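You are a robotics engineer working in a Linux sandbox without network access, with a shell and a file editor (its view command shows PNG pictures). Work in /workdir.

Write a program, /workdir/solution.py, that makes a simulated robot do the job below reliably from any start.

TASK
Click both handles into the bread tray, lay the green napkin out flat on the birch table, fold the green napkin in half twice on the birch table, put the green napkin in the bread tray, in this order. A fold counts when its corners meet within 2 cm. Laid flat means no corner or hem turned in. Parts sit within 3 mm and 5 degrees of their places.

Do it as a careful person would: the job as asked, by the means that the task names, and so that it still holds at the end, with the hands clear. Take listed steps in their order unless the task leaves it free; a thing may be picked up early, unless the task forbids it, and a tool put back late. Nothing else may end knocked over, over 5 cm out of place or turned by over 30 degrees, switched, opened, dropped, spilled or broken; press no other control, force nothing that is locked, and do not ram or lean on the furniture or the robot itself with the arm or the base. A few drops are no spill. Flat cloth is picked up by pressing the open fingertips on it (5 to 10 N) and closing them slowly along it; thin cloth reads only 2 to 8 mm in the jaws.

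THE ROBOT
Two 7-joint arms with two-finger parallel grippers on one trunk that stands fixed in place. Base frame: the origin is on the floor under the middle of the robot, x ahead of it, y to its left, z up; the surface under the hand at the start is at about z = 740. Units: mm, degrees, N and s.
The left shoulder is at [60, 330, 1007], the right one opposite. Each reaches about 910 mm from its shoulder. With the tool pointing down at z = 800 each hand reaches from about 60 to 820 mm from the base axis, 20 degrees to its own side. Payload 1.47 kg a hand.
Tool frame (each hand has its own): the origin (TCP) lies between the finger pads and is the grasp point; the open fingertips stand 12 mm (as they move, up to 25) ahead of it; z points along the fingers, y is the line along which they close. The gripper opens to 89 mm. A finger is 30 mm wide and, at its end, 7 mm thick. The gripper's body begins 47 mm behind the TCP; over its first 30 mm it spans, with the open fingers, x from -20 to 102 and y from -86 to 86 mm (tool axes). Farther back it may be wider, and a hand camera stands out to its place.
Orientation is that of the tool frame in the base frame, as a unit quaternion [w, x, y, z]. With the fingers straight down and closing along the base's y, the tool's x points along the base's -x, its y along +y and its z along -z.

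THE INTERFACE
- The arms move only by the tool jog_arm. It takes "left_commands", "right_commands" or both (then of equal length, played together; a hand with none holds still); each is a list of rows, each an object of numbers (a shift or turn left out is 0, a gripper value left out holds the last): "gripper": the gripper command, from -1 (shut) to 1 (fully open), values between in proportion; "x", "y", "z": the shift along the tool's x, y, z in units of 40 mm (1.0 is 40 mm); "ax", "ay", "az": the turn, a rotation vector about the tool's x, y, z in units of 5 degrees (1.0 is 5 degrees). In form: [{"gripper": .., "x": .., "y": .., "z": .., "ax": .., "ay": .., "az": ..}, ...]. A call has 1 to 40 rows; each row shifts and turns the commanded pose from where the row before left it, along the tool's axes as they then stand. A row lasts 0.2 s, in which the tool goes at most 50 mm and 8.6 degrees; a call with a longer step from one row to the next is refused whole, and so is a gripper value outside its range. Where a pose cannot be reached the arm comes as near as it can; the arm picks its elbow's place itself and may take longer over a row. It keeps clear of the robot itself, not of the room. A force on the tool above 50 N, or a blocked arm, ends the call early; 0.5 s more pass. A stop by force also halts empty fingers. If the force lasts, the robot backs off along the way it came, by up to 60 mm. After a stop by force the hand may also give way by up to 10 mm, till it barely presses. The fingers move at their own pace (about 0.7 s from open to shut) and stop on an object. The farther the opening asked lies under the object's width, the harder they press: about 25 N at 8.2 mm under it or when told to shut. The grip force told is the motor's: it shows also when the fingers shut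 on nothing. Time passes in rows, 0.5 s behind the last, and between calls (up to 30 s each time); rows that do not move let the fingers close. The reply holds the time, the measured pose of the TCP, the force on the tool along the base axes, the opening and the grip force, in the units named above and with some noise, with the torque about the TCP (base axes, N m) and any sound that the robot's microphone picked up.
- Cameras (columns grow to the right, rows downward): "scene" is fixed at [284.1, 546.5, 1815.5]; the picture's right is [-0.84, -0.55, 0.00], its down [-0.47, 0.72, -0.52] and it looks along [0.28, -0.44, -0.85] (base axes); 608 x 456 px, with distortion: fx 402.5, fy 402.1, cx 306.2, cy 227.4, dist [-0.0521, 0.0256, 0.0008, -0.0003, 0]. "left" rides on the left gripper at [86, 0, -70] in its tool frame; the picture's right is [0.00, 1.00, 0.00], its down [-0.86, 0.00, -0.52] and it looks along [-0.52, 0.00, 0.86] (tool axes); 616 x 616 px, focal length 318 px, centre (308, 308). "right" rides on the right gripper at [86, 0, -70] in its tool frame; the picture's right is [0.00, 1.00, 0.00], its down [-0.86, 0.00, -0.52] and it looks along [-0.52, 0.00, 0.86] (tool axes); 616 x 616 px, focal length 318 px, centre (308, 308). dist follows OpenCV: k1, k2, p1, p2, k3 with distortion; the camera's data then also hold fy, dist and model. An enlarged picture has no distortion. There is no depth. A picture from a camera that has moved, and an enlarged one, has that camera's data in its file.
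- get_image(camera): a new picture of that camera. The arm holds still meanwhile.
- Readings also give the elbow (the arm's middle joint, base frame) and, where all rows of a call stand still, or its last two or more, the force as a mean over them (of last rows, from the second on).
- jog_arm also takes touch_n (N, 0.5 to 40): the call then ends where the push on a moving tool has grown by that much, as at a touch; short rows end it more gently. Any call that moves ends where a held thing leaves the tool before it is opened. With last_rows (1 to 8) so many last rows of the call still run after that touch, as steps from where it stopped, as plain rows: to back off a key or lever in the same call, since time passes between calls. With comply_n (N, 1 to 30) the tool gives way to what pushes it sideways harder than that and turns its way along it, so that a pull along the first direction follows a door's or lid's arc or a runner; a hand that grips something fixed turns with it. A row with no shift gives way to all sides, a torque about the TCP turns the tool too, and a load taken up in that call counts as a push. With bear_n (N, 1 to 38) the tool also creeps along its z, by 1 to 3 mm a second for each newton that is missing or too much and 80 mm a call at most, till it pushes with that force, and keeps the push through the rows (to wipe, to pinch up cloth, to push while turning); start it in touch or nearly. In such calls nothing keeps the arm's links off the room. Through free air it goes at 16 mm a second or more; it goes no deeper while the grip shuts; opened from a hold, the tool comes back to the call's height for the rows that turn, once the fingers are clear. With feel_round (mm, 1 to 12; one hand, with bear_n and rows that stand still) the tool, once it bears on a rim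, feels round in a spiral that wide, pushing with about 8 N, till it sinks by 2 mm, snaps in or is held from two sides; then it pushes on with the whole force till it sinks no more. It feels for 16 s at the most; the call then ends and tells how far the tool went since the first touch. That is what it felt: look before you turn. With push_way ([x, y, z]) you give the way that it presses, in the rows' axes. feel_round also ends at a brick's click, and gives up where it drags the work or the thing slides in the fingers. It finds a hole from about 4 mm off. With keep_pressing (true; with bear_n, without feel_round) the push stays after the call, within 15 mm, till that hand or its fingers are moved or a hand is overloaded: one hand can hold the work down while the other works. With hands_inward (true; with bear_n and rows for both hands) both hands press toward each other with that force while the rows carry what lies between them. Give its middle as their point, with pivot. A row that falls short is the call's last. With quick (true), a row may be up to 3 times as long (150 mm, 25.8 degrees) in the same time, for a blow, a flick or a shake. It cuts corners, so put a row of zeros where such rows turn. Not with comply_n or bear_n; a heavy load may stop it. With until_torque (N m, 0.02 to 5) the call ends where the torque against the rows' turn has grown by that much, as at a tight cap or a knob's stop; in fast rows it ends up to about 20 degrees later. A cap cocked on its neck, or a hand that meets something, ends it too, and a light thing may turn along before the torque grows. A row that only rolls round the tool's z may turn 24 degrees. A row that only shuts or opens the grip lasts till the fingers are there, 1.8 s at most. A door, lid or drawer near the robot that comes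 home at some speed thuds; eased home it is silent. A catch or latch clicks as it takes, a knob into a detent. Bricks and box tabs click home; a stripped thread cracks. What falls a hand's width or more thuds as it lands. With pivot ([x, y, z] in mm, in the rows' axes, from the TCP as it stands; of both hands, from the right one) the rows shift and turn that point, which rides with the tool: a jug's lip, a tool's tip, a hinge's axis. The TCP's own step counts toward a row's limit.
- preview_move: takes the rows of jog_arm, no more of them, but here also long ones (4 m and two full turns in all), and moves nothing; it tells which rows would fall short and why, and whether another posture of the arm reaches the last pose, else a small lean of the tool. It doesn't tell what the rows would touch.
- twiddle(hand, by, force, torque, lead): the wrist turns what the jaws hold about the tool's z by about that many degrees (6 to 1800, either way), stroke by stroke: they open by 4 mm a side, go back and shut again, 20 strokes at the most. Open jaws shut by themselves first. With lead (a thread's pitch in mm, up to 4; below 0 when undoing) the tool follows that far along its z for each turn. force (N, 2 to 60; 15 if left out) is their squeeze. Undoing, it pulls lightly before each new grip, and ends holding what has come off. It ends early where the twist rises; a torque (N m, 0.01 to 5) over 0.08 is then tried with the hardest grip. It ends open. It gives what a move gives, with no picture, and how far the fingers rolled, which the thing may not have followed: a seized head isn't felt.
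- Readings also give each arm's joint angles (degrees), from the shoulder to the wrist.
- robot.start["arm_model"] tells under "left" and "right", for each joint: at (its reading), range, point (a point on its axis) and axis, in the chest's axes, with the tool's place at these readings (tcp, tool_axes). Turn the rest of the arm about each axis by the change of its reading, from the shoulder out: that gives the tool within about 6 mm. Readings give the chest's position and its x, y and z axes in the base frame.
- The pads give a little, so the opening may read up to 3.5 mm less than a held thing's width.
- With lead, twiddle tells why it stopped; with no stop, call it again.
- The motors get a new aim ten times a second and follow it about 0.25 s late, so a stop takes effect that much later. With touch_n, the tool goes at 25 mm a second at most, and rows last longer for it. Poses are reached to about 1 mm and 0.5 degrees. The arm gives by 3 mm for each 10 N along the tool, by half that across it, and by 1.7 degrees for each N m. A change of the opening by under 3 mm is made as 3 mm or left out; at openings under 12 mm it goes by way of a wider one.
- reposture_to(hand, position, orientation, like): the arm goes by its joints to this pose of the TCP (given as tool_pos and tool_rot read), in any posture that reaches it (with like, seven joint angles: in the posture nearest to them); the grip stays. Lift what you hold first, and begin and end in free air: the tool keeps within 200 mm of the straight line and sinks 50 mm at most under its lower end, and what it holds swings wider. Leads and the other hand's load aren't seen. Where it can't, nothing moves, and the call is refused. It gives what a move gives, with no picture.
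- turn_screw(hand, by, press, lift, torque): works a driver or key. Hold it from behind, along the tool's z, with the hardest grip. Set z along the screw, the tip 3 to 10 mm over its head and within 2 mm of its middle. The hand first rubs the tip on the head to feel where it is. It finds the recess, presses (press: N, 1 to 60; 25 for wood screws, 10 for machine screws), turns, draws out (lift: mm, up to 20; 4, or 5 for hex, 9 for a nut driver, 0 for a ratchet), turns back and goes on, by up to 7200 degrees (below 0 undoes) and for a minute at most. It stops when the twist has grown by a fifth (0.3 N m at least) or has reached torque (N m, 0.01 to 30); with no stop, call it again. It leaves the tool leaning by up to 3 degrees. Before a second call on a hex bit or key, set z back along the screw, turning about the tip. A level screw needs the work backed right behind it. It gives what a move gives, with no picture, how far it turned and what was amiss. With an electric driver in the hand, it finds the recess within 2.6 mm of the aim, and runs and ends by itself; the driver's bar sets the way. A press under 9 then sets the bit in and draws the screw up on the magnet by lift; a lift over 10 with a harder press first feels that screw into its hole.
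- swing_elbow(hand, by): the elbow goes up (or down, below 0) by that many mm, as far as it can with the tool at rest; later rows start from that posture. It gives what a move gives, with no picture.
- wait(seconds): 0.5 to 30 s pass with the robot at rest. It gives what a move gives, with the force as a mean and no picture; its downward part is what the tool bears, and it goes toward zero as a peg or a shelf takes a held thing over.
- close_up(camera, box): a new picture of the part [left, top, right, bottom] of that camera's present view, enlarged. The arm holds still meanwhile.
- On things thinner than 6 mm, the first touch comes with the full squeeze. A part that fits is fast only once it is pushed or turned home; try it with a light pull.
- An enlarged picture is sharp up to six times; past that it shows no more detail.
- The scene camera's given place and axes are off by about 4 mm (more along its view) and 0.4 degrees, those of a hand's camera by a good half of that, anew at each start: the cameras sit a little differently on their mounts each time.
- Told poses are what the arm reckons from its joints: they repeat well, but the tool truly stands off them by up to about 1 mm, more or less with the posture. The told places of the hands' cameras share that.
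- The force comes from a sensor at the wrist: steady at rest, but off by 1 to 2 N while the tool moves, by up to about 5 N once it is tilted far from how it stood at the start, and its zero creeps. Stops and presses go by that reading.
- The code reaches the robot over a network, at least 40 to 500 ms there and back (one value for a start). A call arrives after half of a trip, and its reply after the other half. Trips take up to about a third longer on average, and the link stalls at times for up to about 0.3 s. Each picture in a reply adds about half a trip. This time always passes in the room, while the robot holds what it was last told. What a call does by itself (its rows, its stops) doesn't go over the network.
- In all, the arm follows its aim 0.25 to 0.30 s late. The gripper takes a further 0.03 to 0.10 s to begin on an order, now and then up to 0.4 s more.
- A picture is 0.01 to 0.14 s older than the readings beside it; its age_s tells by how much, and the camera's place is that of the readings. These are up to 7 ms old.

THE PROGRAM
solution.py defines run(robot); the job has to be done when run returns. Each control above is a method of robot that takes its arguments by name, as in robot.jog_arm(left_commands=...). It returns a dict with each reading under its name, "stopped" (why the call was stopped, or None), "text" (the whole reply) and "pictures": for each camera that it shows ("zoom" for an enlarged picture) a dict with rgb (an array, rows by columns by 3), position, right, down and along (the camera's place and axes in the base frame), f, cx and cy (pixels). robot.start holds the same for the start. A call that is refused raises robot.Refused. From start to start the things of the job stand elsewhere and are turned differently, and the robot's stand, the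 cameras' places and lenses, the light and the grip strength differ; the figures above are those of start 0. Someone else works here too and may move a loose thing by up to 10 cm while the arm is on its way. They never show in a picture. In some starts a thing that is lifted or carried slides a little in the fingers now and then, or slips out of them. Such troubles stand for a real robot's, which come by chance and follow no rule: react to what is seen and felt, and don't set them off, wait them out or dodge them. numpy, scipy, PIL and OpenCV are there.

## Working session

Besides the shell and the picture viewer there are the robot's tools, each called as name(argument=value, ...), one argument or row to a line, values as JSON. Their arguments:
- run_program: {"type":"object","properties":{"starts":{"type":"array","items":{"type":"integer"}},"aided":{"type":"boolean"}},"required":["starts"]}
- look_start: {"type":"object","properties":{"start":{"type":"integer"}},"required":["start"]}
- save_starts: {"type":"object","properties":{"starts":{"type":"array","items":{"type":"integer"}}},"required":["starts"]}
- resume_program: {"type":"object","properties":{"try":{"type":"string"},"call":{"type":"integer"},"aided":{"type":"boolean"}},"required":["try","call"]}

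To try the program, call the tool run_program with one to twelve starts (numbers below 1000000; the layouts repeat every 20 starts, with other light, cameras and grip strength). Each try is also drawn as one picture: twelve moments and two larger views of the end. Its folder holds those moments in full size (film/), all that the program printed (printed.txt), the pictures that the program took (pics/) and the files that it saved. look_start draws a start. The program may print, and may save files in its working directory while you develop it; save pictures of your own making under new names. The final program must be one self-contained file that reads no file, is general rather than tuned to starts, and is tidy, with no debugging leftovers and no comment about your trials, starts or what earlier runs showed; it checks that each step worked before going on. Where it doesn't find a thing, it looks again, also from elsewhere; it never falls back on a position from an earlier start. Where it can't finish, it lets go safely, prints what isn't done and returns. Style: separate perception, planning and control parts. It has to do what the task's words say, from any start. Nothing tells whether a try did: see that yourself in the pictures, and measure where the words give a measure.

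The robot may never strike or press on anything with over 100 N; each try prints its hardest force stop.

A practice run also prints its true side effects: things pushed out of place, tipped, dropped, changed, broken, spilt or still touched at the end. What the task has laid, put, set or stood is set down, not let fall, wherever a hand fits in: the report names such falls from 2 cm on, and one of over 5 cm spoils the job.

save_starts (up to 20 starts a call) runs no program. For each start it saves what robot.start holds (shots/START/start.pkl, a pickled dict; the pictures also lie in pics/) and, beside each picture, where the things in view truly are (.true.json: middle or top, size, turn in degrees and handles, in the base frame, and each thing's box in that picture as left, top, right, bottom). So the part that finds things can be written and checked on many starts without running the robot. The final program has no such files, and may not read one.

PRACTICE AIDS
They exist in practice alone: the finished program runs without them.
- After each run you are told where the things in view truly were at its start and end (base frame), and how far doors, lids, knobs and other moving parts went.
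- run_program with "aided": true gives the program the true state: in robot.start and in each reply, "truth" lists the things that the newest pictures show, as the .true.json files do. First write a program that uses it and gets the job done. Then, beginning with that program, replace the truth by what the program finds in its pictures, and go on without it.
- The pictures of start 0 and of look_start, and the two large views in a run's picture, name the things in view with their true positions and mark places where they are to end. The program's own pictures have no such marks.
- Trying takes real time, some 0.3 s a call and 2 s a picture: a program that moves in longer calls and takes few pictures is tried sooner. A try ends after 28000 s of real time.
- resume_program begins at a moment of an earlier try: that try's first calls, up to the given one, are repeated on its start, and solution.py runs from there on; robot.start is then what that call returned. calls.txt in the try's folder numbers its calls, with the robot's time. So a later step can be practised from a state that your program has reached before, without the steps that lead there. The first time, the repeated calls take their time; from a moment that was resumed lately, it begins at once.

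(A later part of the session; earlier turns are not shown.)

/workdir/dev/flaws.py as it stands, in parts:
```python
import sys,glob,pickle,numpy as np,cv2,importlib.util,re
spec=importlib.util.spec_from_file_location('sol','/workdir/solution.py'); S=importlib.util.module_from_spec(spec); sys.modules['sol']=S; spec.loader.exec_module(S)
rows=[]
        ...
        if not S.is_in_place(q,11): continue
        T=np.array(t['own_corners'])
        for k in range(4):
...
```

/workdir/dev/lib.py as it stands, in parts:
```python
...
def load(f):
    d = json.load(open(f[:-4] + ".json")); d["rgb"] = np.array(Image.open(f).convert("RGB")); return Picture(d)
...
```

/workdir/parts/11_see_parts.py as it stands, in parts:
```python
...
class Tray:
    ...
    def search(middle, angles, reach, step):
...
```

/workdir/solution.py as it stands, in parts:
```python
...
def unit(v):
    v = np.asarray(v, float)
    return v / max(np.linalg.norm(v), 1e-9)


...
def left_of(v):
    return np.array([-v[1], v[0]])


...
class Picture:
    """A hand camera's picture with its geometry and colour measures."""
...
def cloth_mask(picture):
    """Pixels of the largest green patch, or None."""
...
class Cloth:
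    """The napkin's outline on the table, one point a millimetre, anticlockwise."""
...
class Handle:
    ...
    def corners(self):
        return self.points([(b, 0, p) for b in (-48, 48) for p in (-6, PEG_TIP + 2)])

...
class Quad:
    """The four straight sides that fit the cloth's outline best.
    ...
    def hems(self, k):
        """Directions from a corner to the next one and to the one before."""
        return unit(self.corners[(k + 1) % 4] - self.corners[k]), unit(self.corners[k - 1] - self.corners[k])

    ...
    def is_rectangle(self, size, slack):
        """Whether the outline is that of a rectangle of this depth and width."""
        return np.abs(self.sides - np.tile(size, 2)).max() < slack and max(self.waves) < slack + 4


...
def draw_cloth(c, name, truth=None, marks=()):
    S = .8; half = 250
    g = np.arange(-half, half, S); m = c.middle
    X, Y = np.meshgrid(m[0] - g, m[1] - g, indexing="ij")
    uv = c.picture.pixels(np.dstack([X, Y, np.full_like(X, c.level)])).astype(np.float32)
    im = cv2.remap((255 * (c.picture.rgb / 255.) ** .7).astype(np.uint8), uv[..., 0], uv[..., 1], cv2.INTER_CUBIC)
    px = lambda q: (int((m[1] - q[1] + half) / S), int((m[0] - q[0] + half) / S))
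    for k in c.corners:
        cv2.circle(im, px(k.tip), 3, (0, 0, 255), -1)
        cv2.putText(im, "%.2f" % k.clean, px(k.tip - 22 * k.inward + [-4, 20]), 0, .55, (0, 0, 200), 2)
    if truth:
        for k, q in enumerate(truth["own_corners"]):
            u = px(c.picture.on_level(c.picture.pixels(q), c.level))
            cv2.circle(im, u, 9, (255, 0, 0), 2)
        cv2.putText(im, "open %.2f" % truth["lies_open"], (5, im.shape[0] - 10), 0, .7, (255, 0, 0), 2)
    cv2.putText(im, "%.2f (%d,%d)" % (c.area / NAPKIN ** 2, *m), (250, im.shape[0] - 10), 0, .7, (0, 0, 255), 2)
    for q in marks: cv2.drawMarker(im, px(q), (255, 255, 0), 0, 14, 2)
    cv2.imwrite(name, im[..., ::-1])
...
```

View /workdir/tmp/m.png

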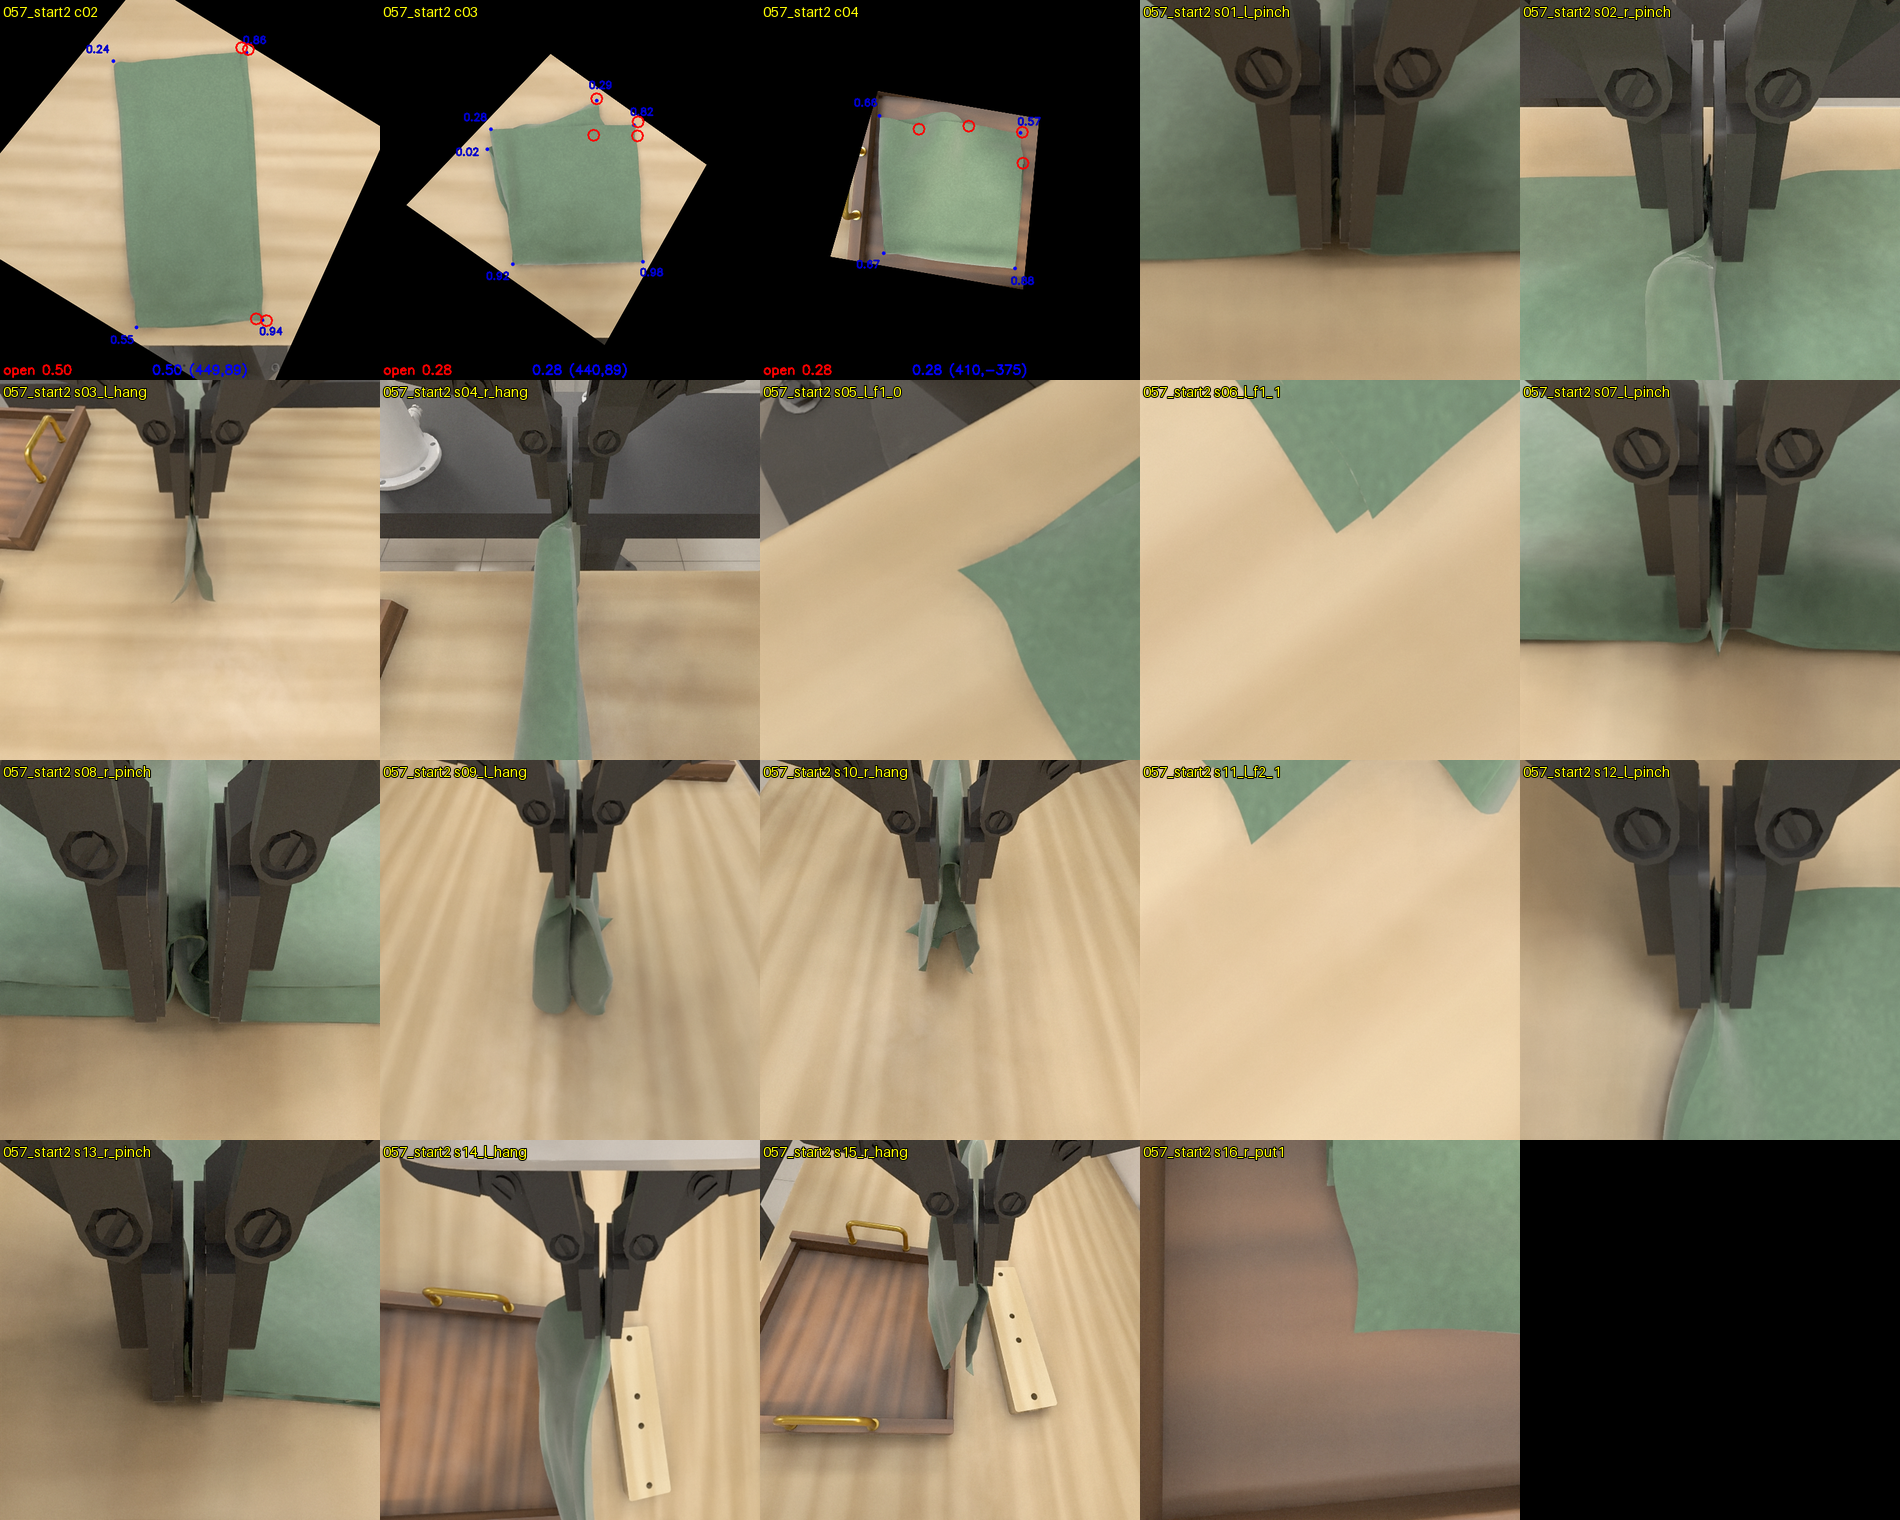

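```bash
cd /workdir; sed -n '/^def edge_pinch/,/^def tip_pinch/p' dev/old/parts_1100/21_plan_cloth.py; head -12 dev/old/parts_1100/21_plan_cloth.py; cat dev/grips.py; python3 dev/grips.py 050; ls runs | sed 's/_.*//' | uniq -c | awk '$1>3{printf "%s(%s) ",$2,$1}'
```

```text
def edge_pinch(tip, hem, side, near_yaw, layers=1, margin=10.):
    """Turns up the cloth's edge beside a corner, from which a hem and a side lead away."""
    inward = left_of(hem) * np.sign(left_of(hem) @ side)
    flap = FLAP + layers - 1
    return Pinch(tip + INSET * hem + flap * inward, -inward, flap + margin, near_yaw, layers * LAYER)


def tip_pinch(tip, inward, near_yaw, layers=1):
WORK = np.array([460., 80.])    # where the middle of the flat napkin belongs
FLAP = 30.                      # how much of an edge is turned up between the pads
CURL = 5.                       # how much shorter that part stays once it is laid down
LAYER = .78                     # thickness of the cloth under a fingertip
FINGER = 7.                     # thickness of a fingertip
INSET = 13.                     # from a side hem to the middle of the fingers
ROLL = 34.                      # how far the hands lean apart to carry the folded napkin
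BULGE = .045                    # the strongest crease within a napkin that lies flat


def finger_reach(opening):
    """How far the fingertips stand ahead of the TCP."""
import sys,glob,re,numpy as np,json
for run in sys.argv[1:]:
  for d in sorted(glob.glob(f'/workdir/runs/{run}_*'),key=lambda d:int(d.split('start')[1])):
    L=open(d+'/log.txt').read().split('\n'); f=False; out=[]; c=None
    for l in L:
        if m:=re.match(r'c(\d+) \w+ area [\d.]+ true (\[.*\]) ',l): c=np.array(json.loads(m[2]))
        if l.startswith('! flat'):
            near=sorted(np.argsort(c[:,0])[:2],key=lambda k:c[k,1]); far=sorted(np.argsort(c[:,0])[2:],key=lambda k:c[k,1]); T2,T1,B2,B1=near[0],near[1],far[0],far[1]
        if l.startswith('! fold 1 True'): f=True
        if not f: continue
        if m:=re.search(r'\| l (\[[^]]*\]).*? g([\d.]+)/',l): p=np.array(json.loads(m[1]))[:3]-[0,0,24.5]; g=m[2]
        if m:=re.match(r'> corner .* -> \[(.*)\] true (\[.*\])',l):
            t=np.array(json.loads(m[2])); tip=np.array(m[1].split(),float)
            if tip[0]<400 and tip[1]>170: pre='pre T2 %s T1 %s'%((t[T2]-[*tip,741]).round().astype(int),(t[T1]-[*tip,741]).round().astype(int))
            if tip[0]>500 and tip[1]>170 and p[0]>450: end='g%s at .86 T2 %s T1 %s'%(g,(t[T2]-p).round().astype(int),(t[T1]-p).round().astype(int))
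        if l.startswith('! fold 2'):
            try: print(re.sub(r'\[ +','[',re.sub(' +',' ','%s %s | %s | F2 T2 %s T1 %s'%(d.split('/')[-1].replace('start',''),pre,end,c[T2]-c[B1],c[T1]-c[B1]))))
            except NameError: pass
            break
050_1 pre T2 [-1 -1 4] T1 [13 -15 0] | g3.9 at .86 T2 [-1 12 5] T1 [-1 7 0] | F2 T2 [-1 3 7] T1 [-15 -1 15]
050_2 pre T2 [-1 -3 12] T1 [11 3 0] | g1.9 at .86 T2 [0 9 22] T1 [-1 18 0] | F2 T2 [-3 -2 1] T1 [-22 4 3]
050_3 pre T2 [4 -1 11] T1 [-1 1 0] | g2.5 at .86 T2 [0 11 27] T1 [0 -1 16] | F2 T2 [6 3 0] T1 [2 2 9]
050_4 pre T2 [-2 -1 0] T1 [12 -4 5] | g3.2 at .86 T2 [-1 12 0] T1 [-1 9 10] | F2 T2 [7 0 13] T1 [-1 -6 6]
050_5 pre T2 [5 -9 19] T1 [0 -1 4] | g2.4 at .86 T2 [0 8 28] T1 [0 11 0] | F2 T2 [5 -3 3] T1 [0 1 7]
050_9 pre T2 [0 -3 6] T1 [0 1 4] | g1.9 at .86 T2 [0 9 25] T1 [-1 4 15] | F2 T2 [5 3 0] T1 [-5 5 2]
050_11 pre T2 [3 0 12] T1 [25 -16 1] | g11.2 at .86 T2 [-4 10 25] T1 [-33 -36 -45] | F2 T2 [5 2 2] T1 [-84 -50 12]
050_12 pre T2 [-3 -18 1] T1 [-3 -4 2] | g3.9 at .86 T2 [-2 -6 0] T1 [-2 7 -2] | F2 T2 [12 -26 4] T1 [7 -15 5]
050_19 pre T2 [-5 -14 3] T1 [29 -11 0] | g1.9 at .86 T2 [0 -10 29] T1 [0 4 -9] | F2 T2 [19 -2 5] T1 [-1 -2 13]
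005(4) 006(6) 007(12) 008(10) 020(12) 021(12) 029(12) 030(12) 031(10) 039(12) 040(12) 050(12) 
```

```bash
cd /workdir; python3 - <<'E'
import glob,re,json,numpy as np
for run in ('031','039','040','050'):
  for d in sorted(glob.glob(f'runs/{run}_*'),key=lambda d:int(d.split('start')[1])):
    L=open(d+'/log.txt').read().split('\n'); f=False; out=[]
    for i,l in enumerate(L):
        if l.startswith('! fold 1'): f=True
        if l.startswith('! fold 2'): out.append(l[2:]); f=False; break
        if not f: continue
        if m:=re.match(r'> corner .* -> \[(.*)\] true (\[.*\])',l):
            t=np.array(json.loads(m[2])); tip=np.array(m[1].split(),float)
            if tip[0]<400 and tip[1]>170:
                k=np.argsort(np.linalg.norm(t[:,:2]-tip,axis=1))[:2]; pre=re.sub(r'\s+',' ',str((t[sorted(k)]-[*tip,741]).round().astype(int).tolist())).replace(', ',',')
        if l.startswith('> pinched') and "'l'" in l:
            g=re.search(r"'l': \(\[.*?\], -?\d+, ([\d.]+)\)",l)[1]; out.append('%s g%s%s |'%(pre,g,'J' if "jam ['left" in l else ''))
    if out: print(d[5:].replace('start',''),*out)
E
```

```text
031_2 [[1,-1,4],[12,-5,14]] g1.9 | fold 2 True t=518
031_3 [[4,-5,1],[1,2,0]] g2.8 | fold 2 True t=374
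031_7 [[8,3,9],[0,-1,1]] g1.7 | fold 2 False t=408
031_8 [[6,-12,7],[0,-4,0]] g1.6 | fold 2 True t=328
031_9 [[0,-1,0],[4,-12,11]] g2.4 | fold 2 True t=401
031_11 [[6,-1,8],[4,-3,6]] g2.2 | fold 2 True t=282
031_12 [[0,2,2],[1,-9,14]] g2.3 | fold 2 True t=259
040_0 [[3,1,0],[1,0,0]] g10.1 | fold 2 True t=531 15
040_1 [[0,1,7],[4,-39,8]] g2.1 | fold 2 True t=544 64
040_3 [[3,-3,0],[8,-1,1]] g9.9 | fold 2 False t=849 117
040_6 [[2,-2,3],[-2,3,3]] g3.1 | fold 2 True t=499 11
040_10 [[4,-5,13],[-1,0,0]] g2.9 | fold 2 True t=587 12
040_13 [[0,-2,4],[4,-12,3]] g3.2 | fold 2 False t=412 74
040_15 [[12,8,11],[-3,-15,0]] g2.4 | fold 2 True t=624 32
040_16 [[0,-1,5],[-2,1,0]] g8.8 | fold 2 False t=459 196
040_17 [[2,0,3],[4,-1,5]] g2.0 | fold 2 True t=510 24
040_18 [[8,3,3],[-2,-2,0]] g10.8 | fold 2 True t=813 18
040_19 [[2,-1,0],[6,-14,16]] g2.7 | fold 2 True t=349 17
050_1 [[1,3,7],[-2,0,0]] g9.2J | [[-1,-1,6],[14,-17,0]] g11.3J | [[-1,-1,4],[13,-15,0]] g3.9 | fold 2 True t=667 21
050_2 [[4,3,0],[1,-1,10]] g1.9 | [[11,3,0],[-1,-3,12]] g3.7 | fold 2 True t=388 23
050_3 [[-2,-2,1],[10,-6,16]] g1.9 | [[0,-4,2],[7,-5,13]] g2.8 | [[0,-6,2],[4,-4,11]] g2.5 | [[-1,1,0],[4,-1,11]] g2.5 | fold 2 True t=448 10
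050_4 [[0,0,9],[2,3,0]] g2.0 | [[-1,0,0],[4,-3,0]] g2.3 | [[0,-1,0],[8,-3,3]] g2.0 | [[-2,-1,0],[12,-4,5]] g3.2 | fold 2 True t=424 15
050_5 [[6,-11,19],[-2,-1,4]] g2.4 | [[4,-9,19],[0,-1,5]] g2.4 | [[4,-8,19],[-1,0,4]] g2.4 | [[5,-9,19],[0,-1,4]] g2.4 | fold 2 True t=512 8
050_9 [[5,1,11],[-1,3,3]] g1.9J | [[1,-8,9],[2,0,2]] g1.9 | [[-1,-3,10],[9,3,2]] g1.9 | [[0,-3,6],[0,1,4]] g1.9 | fold 2 True t=455 21
050_11 [[12,2,8],[2,-4,0]] g1.4 | [[5,1,6],[1,-6,0]] g8.3J | [[5,0,10],[15,-17,0]] g8.6J | [[3,0,12],[25,-16,1]] g11.2J | fold 2 False t=518 104
050_12 [[-4,-3,8],[0,-16,4]] g2.3 | [[-3,-4,2],[-3,-18,1]] g3.9 | fold 2 False t=526 29
050_19 [[3,-2,6],[1,0,0]] g1.9 | [[-2,-13,0],[6,-3,0]] g1.9J | [[-2,-14,0],[10,-4,0]] g1.9 | [[-1,-16,1],[10,-4,0]] g1.9 | [[-3,-10,7],[0,-7,0]] g2.4 | [[-2,-8,3],[32,-12,0]] g1.9 | [[-5,-14,3],[29,-11,0]] g3.5 | fold 2 False t=586 24
```

```bash
cd /workdir; python3 - <<'E'
import glob,re,json,numpy as np,collections
rows=[]
for run in ('039','040','050'):
  for d in sorted(glob.glob(f'runs/{run}_*')):
    L=open(d+'/log.txt').read().split('\n'); P={}; stage='flat'
    for i,l in enumerate(L):
        if l.startswith('! flat'): stage='f1'
        if l.startswith('! fold 1'): stage='f2'
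        if l.startswith('! fold 2'): stage='put'
        for m in re.finditer(r'\| ([lr]) (\[[^]]*\]).*? g([\d.]+)/',l): P[m[1]]=(np.array(json.loads(m[2])),float(m[3]))
        m=re.match(r'> (hanging|corner) .*?(\[\[.*\]\])',l)
        if m and stage in('flat','f1'):
            t=np.array(json.loads(m[2]))
            for h,(p,g) in P.items():
                if g>14 or abs(p[4:]).max()>8: continue
                dd=t-(p[:3]-[0,0,24.5]); k=np.argmin(np.linalg.norm(dd,axis=1))
                if np.linalg.norm(dd[k])<45: rows.append((stage,g,int(dd[k,2])))
for s in ('flat','f1'):
    print(s,sorted((z,g) for a,g,z in set(rows) if a==s))
E
```

```text
flat []
f1 [(-1, 1.9), (-1, 2.0), (-1, 2.1), (0, 1.9), (0, 2.0), (0, 2.1), (0, 2.2), (0, 10.9), (1, 1.9), (1, 2.2), (2, 1.9), (3, 1.9), (3, 2.0), (4, 2.0), (7, 2.0), (7, 2.1), (12, 1.6), (13, 1.9), (14, 1.6), (14, 2.0), (16, 2.1), (18, 2.1), (21, 1.6), (22, 1.9), (23, 2.2), (24, 1.9), (25, 2.0)]
```

```bash
cd /workdir; python3 - <<'E'
import glob,re,json,numpy as np,collections
st=collections.defaultdict(list)
for run in ('050',):
  for d in sorted(glob.glob(f'runs/{run}_*')):
    L=open(d+'/log.txt').read().split('\n'); stage='flat'; ctx=''
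    for i,l in enumerate(L):
        if l.startswith('! flat'): stage='f1'
        if l.startswith('! fold 1'): stage='f2'
        if l.startswith('! fold 2'): stage='put'
        if l.startswith(('> relay','> shake')): ctx=l[2:7]
        if l.startswith('> pinched'):
            for h,g in re.findall(r"'([lr])': \(\[.*?\], -?\d+, ([\d.]+)\)",l):
                j={'l':'left','r':'right'}[h] in l.split('jam')[1]
                st[(stage,ctx if stage=='flat' else h)].append((j,float(g)))
for k,v in st.items(): print(k,len(v),'jam',sum(j for j,g in v),'left jammed',sum(g>4.8 for j,g in v),'empty',sum(g<.8 for j,g in v), sorted(g for j,g in v) if len(v)<12 else '')
E
grep -h "> pinched\|bear_n': 11" -A0 runs/050_start1/log.txt | tail -12 | cut -c1-220
```

```text
('flat', 'shake') 36 jam 2 left jammed 0 empty 0 
('flat', 'relay') 82 jam 10 left jammed 4 empty 0 
('f1', 'l') 9 jam 0 left jammed 0 empty 0 [1.9, 1.9, 1.9, 1.9, 2.0, 2.1, 2.1, 2.1, 2.2]
('f1', 'r') 9 jam 2 left jammed 0 empty 0 [1.6, 1.9, 1.9, 1.9, 2.0, 2.1, 2.1, 2.2, 2.2]
('f2', 'l') 34 jam 7 left jammed 5 empty 0 
('f2', 'r') 10 jam 7 left jammed 3 empty 0 [1.9, 2.5, 3.2, 3.2, 3.5, 3.6, 4.4, 8.4, 9.1, 11.3]
('put', 'l') 6 jam 1 left jammed 0 empty 0 [2.8, 2.8, 2.8, 3.2, 3.2, 3.7]
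('put', 'r') 6 jam 1 left jammed 0 empty 0 [2.8, 2.8, 2.9, 3.0, 3.2, 3.5]
--
    #306 t=639.6 jog_arm {'bear_n': 11.0} | l [301.2, 243.0, 765.4, 269.7, 5.4, 0.1] F[-4.4, -0.1, 12.4] M[-0.02, -0.01, 0.01] g8.7/1
--
> pinched True {'l': ([307.0, 244.0], 180, 3.9)} jam []
--
    #332 t=680.8 jog_arm {'bear_n': 11.0} | l [479.8, 246.6, 766.1, 44.6, 8.4, -8.1] F[-3.0, 0.5, 11.0] M[0.01, -0.1, 0.02] g6.0/2
--
> pinched True {'l': ([483.0, 240.0], 135, 2.8)} jam []
--
    #339 t=695.2 jog_arm {'bear_n': 11.0} | r [474.7, 110.0, 765.9, 313.9, 8.0, 7.6] F[-5.0, -3.9, 9.8] M[-0.09, 0.01, 0.0] g7.6/2
--
> pinched True {'r': ([481.0, 116.0], -136, 3.2)} jam []
```

```bash
cd /workdir; cat dev/flaws.py; python3 - <<'E'
import sys,glob,pickle,numpy as np,importlib.util,time
spec=importlib.util.spec_from_file_location('sol','/workdir/solution.py'); S=importlib.util.module_from_spec(spec); sys.modules['sol']=S; spec.loader.exec_module(S)
rows=[]
for f in sorted(glob.glob('runs/0[345][09]_*/c*.pkl')):
    d,t,level=pickle.load(open(f,'rb'))
    if not t or t['lies_open']<.93: continue
    P=S.Picture(d); C=S.Cloth(P,S.cloth_mask(P),level); q=S.Quad(C)
    if not q.is_rectangle((352,352),11): continue
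    T=np.array(t['own_corners'])
    for k in range(4):
        z=T[np.argmin(np.linalg.norm(T[:,:2]-q.corners[k],axis=1))]; inw=S.unit(sum(q.hems(k)))
        d_=(C.outline-q.corners[k])@inw; i=np.argmin(d_); near=np.linalg.norm(C.outline-q.corners[k],axis=1)<60
        w=[np.ptp((C.outline[near&(d_<d_[i]+e)])@S.left_of(inw)) for e in (2,4,8)]
        rows.append((f[5:-4].replace('start',''),k,q.gaps[k],q.creases[k]*1000,*w,(z[:2]-q.corners[k])@inw,z[2]-741))
pickle.dump(rows,open('tmp/rows.pkl','wb')); print(len(rows))
E
```

```text
import sys,glob,pickle,numpy as np,cv2,importlib.util,re
spec=importlib.util.spec_from_file_location('sol','/workdir/solution.py'); S=importlib.util.module_from_spec(spec); sys.modules['sol']=S; spec.loader.exec_module(S)
rows=[]
for d in sorted(glob.glob(f'/workdir/runs/{sys.argv[1]}_*'),key=lambda d:int(d.split('start')[1])):
    for f in sorted(glob.glob(d+'/c[0-9]*.pkl')):
        D,t,level=pickle.load(open(f,'rb')); P=S.Picture(D); C=S.Cloth(P,S.cloth_mask(P),level)
        if C.area<.9*350**2 or not t: continue
        q=S.Quad(C)
        if not S.is_in_place(q,11): continue
        T=np.array(t['own_corners'])
        for k in range(4):
            z=T[np.argmin(np.linalg.norm(T[:,:2]-q.corners[k],axis=1))]
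            rows.append((d.split('start')[1],int(f[-6:-4]),k,q.gaps[k],q.creases[k]*1000,(z[:2]-q.corners[k])@S.unit(sum(q.hems(k))),z[2]-741))
bad=[r for r in rows if r[3]>5 or r[4]>30 or r[5]>9]
print(len(rows),len(bad)); print('; '.join('%s:%d:%d g%.0f c%.0f in%.0f z%.0f'%r for r in bad))
pickle.dump(bad,open('/workdir/tmp/bad.pkl','wb'))
ok=np.array([r[3:] for r in rows if r not in bad]); print('ok inward pct',np.percentile(ok[:,2],[10,50,90]),'z',np.percentile(ok[:,3],[10,50,75,90]))
472
```

```bash
cd /workdir; python3 - <<'E'
import pickle,numpy as np
R=pickle.load(open('tmp/rows.pkl','rb'))
print('tucked (in>=12):'); print('; '.join('g%.0f c%.0f w%.0f/%.0f in%.0f z%.0f'%(r[2],r[3],r[4],r[5],r[7],r[8]) for r in sorted(R,key=lambda r:r[2]) if r[7]>=12 and r[2]<14))
print('fine with gap>5:'); print('; '.join('g%.0f c%.0f w%.0f/%.0f in%.0f z%.0f'%(r[2],r[3],r[4],r[5],r[7],r[8]) for r in sorted(R,key=lambda r:r[2]) if r[7]<12 and r[2]>6))
print('fine, small gap, creased:'); print('; '.join('g%.0f c%.0f in%.0f z%.0f'%(r[2],r[3],r[7],r[8]) for r in sorted(R,key=lambda r:r[3]) if r[7]<12 and r[2]<=6 and r[3]>30))
print(sum(r[7]<12 and r[2]<=5 and r[3]<=30 for r in R), sum(r[7]<12 and 5<r[2]<=6 for r in R), sum(r[2]>=14 for r in R))
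E
```

```text
tucked (in>=12):
g4 c15 w7/12 in13 z16; g5 c17 w9/14 in14 z14; g5 c15 w6/11 in13 z24; g6 c14 w6/12 in13 z14; g6 c25 w10/12 in13 z10; g6 c15 w8/14 in19 z0; g8 c21 w17/24 in14 z15; g8 c17 w9/14 in13 z18; g8 c16 w6/11 in14 z0; g8 c17 w12/18 in13 z16; g9 c18 w23/28 in15 z0; g9 c14 w27/32 in21 z0; g9 c30 w8/14 in25 z30; g9 c15 w8/15 in20 z0; g10 c18 w17/23 in13 z12; g10 c26 w11/14 in18 z19; g10 c13 w8/26 in17 z0; g10 c18 w24/29 in18 z0; g10 c25 w9/16 in17 z21; g10 c19 w23/28 in18 z0; g10 c14 w11/17 in13 z10; g11 c26 w8/16 in21 z12; g11 c23 w21/26 in19 z11; g11 c23 w9/17 in21 z30; g11 c19 w24/28 in18 z10; g12 c19 w11/16 in26 z21; g12 c25 w9/17 in18 z21; g12 c17 w17/23 in19 z14; g13 c18 w13/22 in19 z19; g13 c18 w15/23 in20 z14; g13 c15 w10/21 in15 z6; g13 c19 w16/26 in20 z14; g13 c29 w9/16 in16 z19; g14 c16 w14/19 in12 z0; g14 c16 w14/36 in22 z0; g14 c23 w21/30 in21 z18
fine with gap>5:
g6 c14 w7/13 in7 z0; g6 c16 w7/12 in4 z1; g6 c36 w8/15 in11 z13; g6 c15 w6/10 in2 z0; g6 c16 w6/9 in-1 z0; g6 c17 w6/12 in2 z10; g7 c15 w14/19 in11 z0; g7 c17 w10/15 in5 z0; g7 c16 w3/6 in2 z3; g7 c15 w8/14 in7 z0; g7 c39 w8/12 in0 z0; g7 c14 w7/10 in4 z0; g7 c18 w19/24 in11 z12; g7 c14 w9/15 in5 z0; g7 c15 w23/26 in7 z0; g7 c18 w6/9 in6 z10; g7 c15 w11/26 in8 z0; g7 c17 w4/7 in7 z14; g7 c22 w11/17 in5 z0; g8 c14 w9/15 in8 z0; g8 c13 w9/16 in8 z0; g8 c19 w12/18 in11 z15; g8 c14 w8/14 in6 z0; g8 c17 w7/11 in9 z18; g8 c14 w8/14 in8 z0; g8 c17 w6/12 in11 z19; g8 c14 w8/14 in11 z-1; g8 c31 w10/14 in8 z10; g8 c14 w10/15 in8 z0; g8 c18 w11/17 in11 z0; g8 c16 w8/14 in6 z0; g8 c16 w19/25 in9 z8; g8 c19 w4/8 in8 z14; g9 c19 w6/12 in4 z0; g9 c16 w9/14 in5 z0; g10 c25 w9/14 in8 z0; g10 c15 w9/15 in7 z0; g10 c15 w12/19 in10 z10; g10 c20 w6/12 in6 z0; g10 c17 w11/17 in5 z0; g11 c16 w9/16 in10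 z0; g11 c17 w5/9 in9 z5; g11 c21 w14/18 in11 z0; g11 c18 w9/18 in5 z0; g12 c31 w7/11 in12 z17; g14 c20 w5/8 in11 z10; g14 c15 w6/11 in11 z1; g15 c15 w27/47 in9 z0; g17 c15 w27/47 in10 z0; g17 c17 w24/28 in12 z0
fine, small gap, creased:
g3 c34 in3 z5; g5 c39 in5 z4; g3 c40 in-0 z0; g3 c49 in1 z8; g-2 c84 in-2 z4
325 17 43
```

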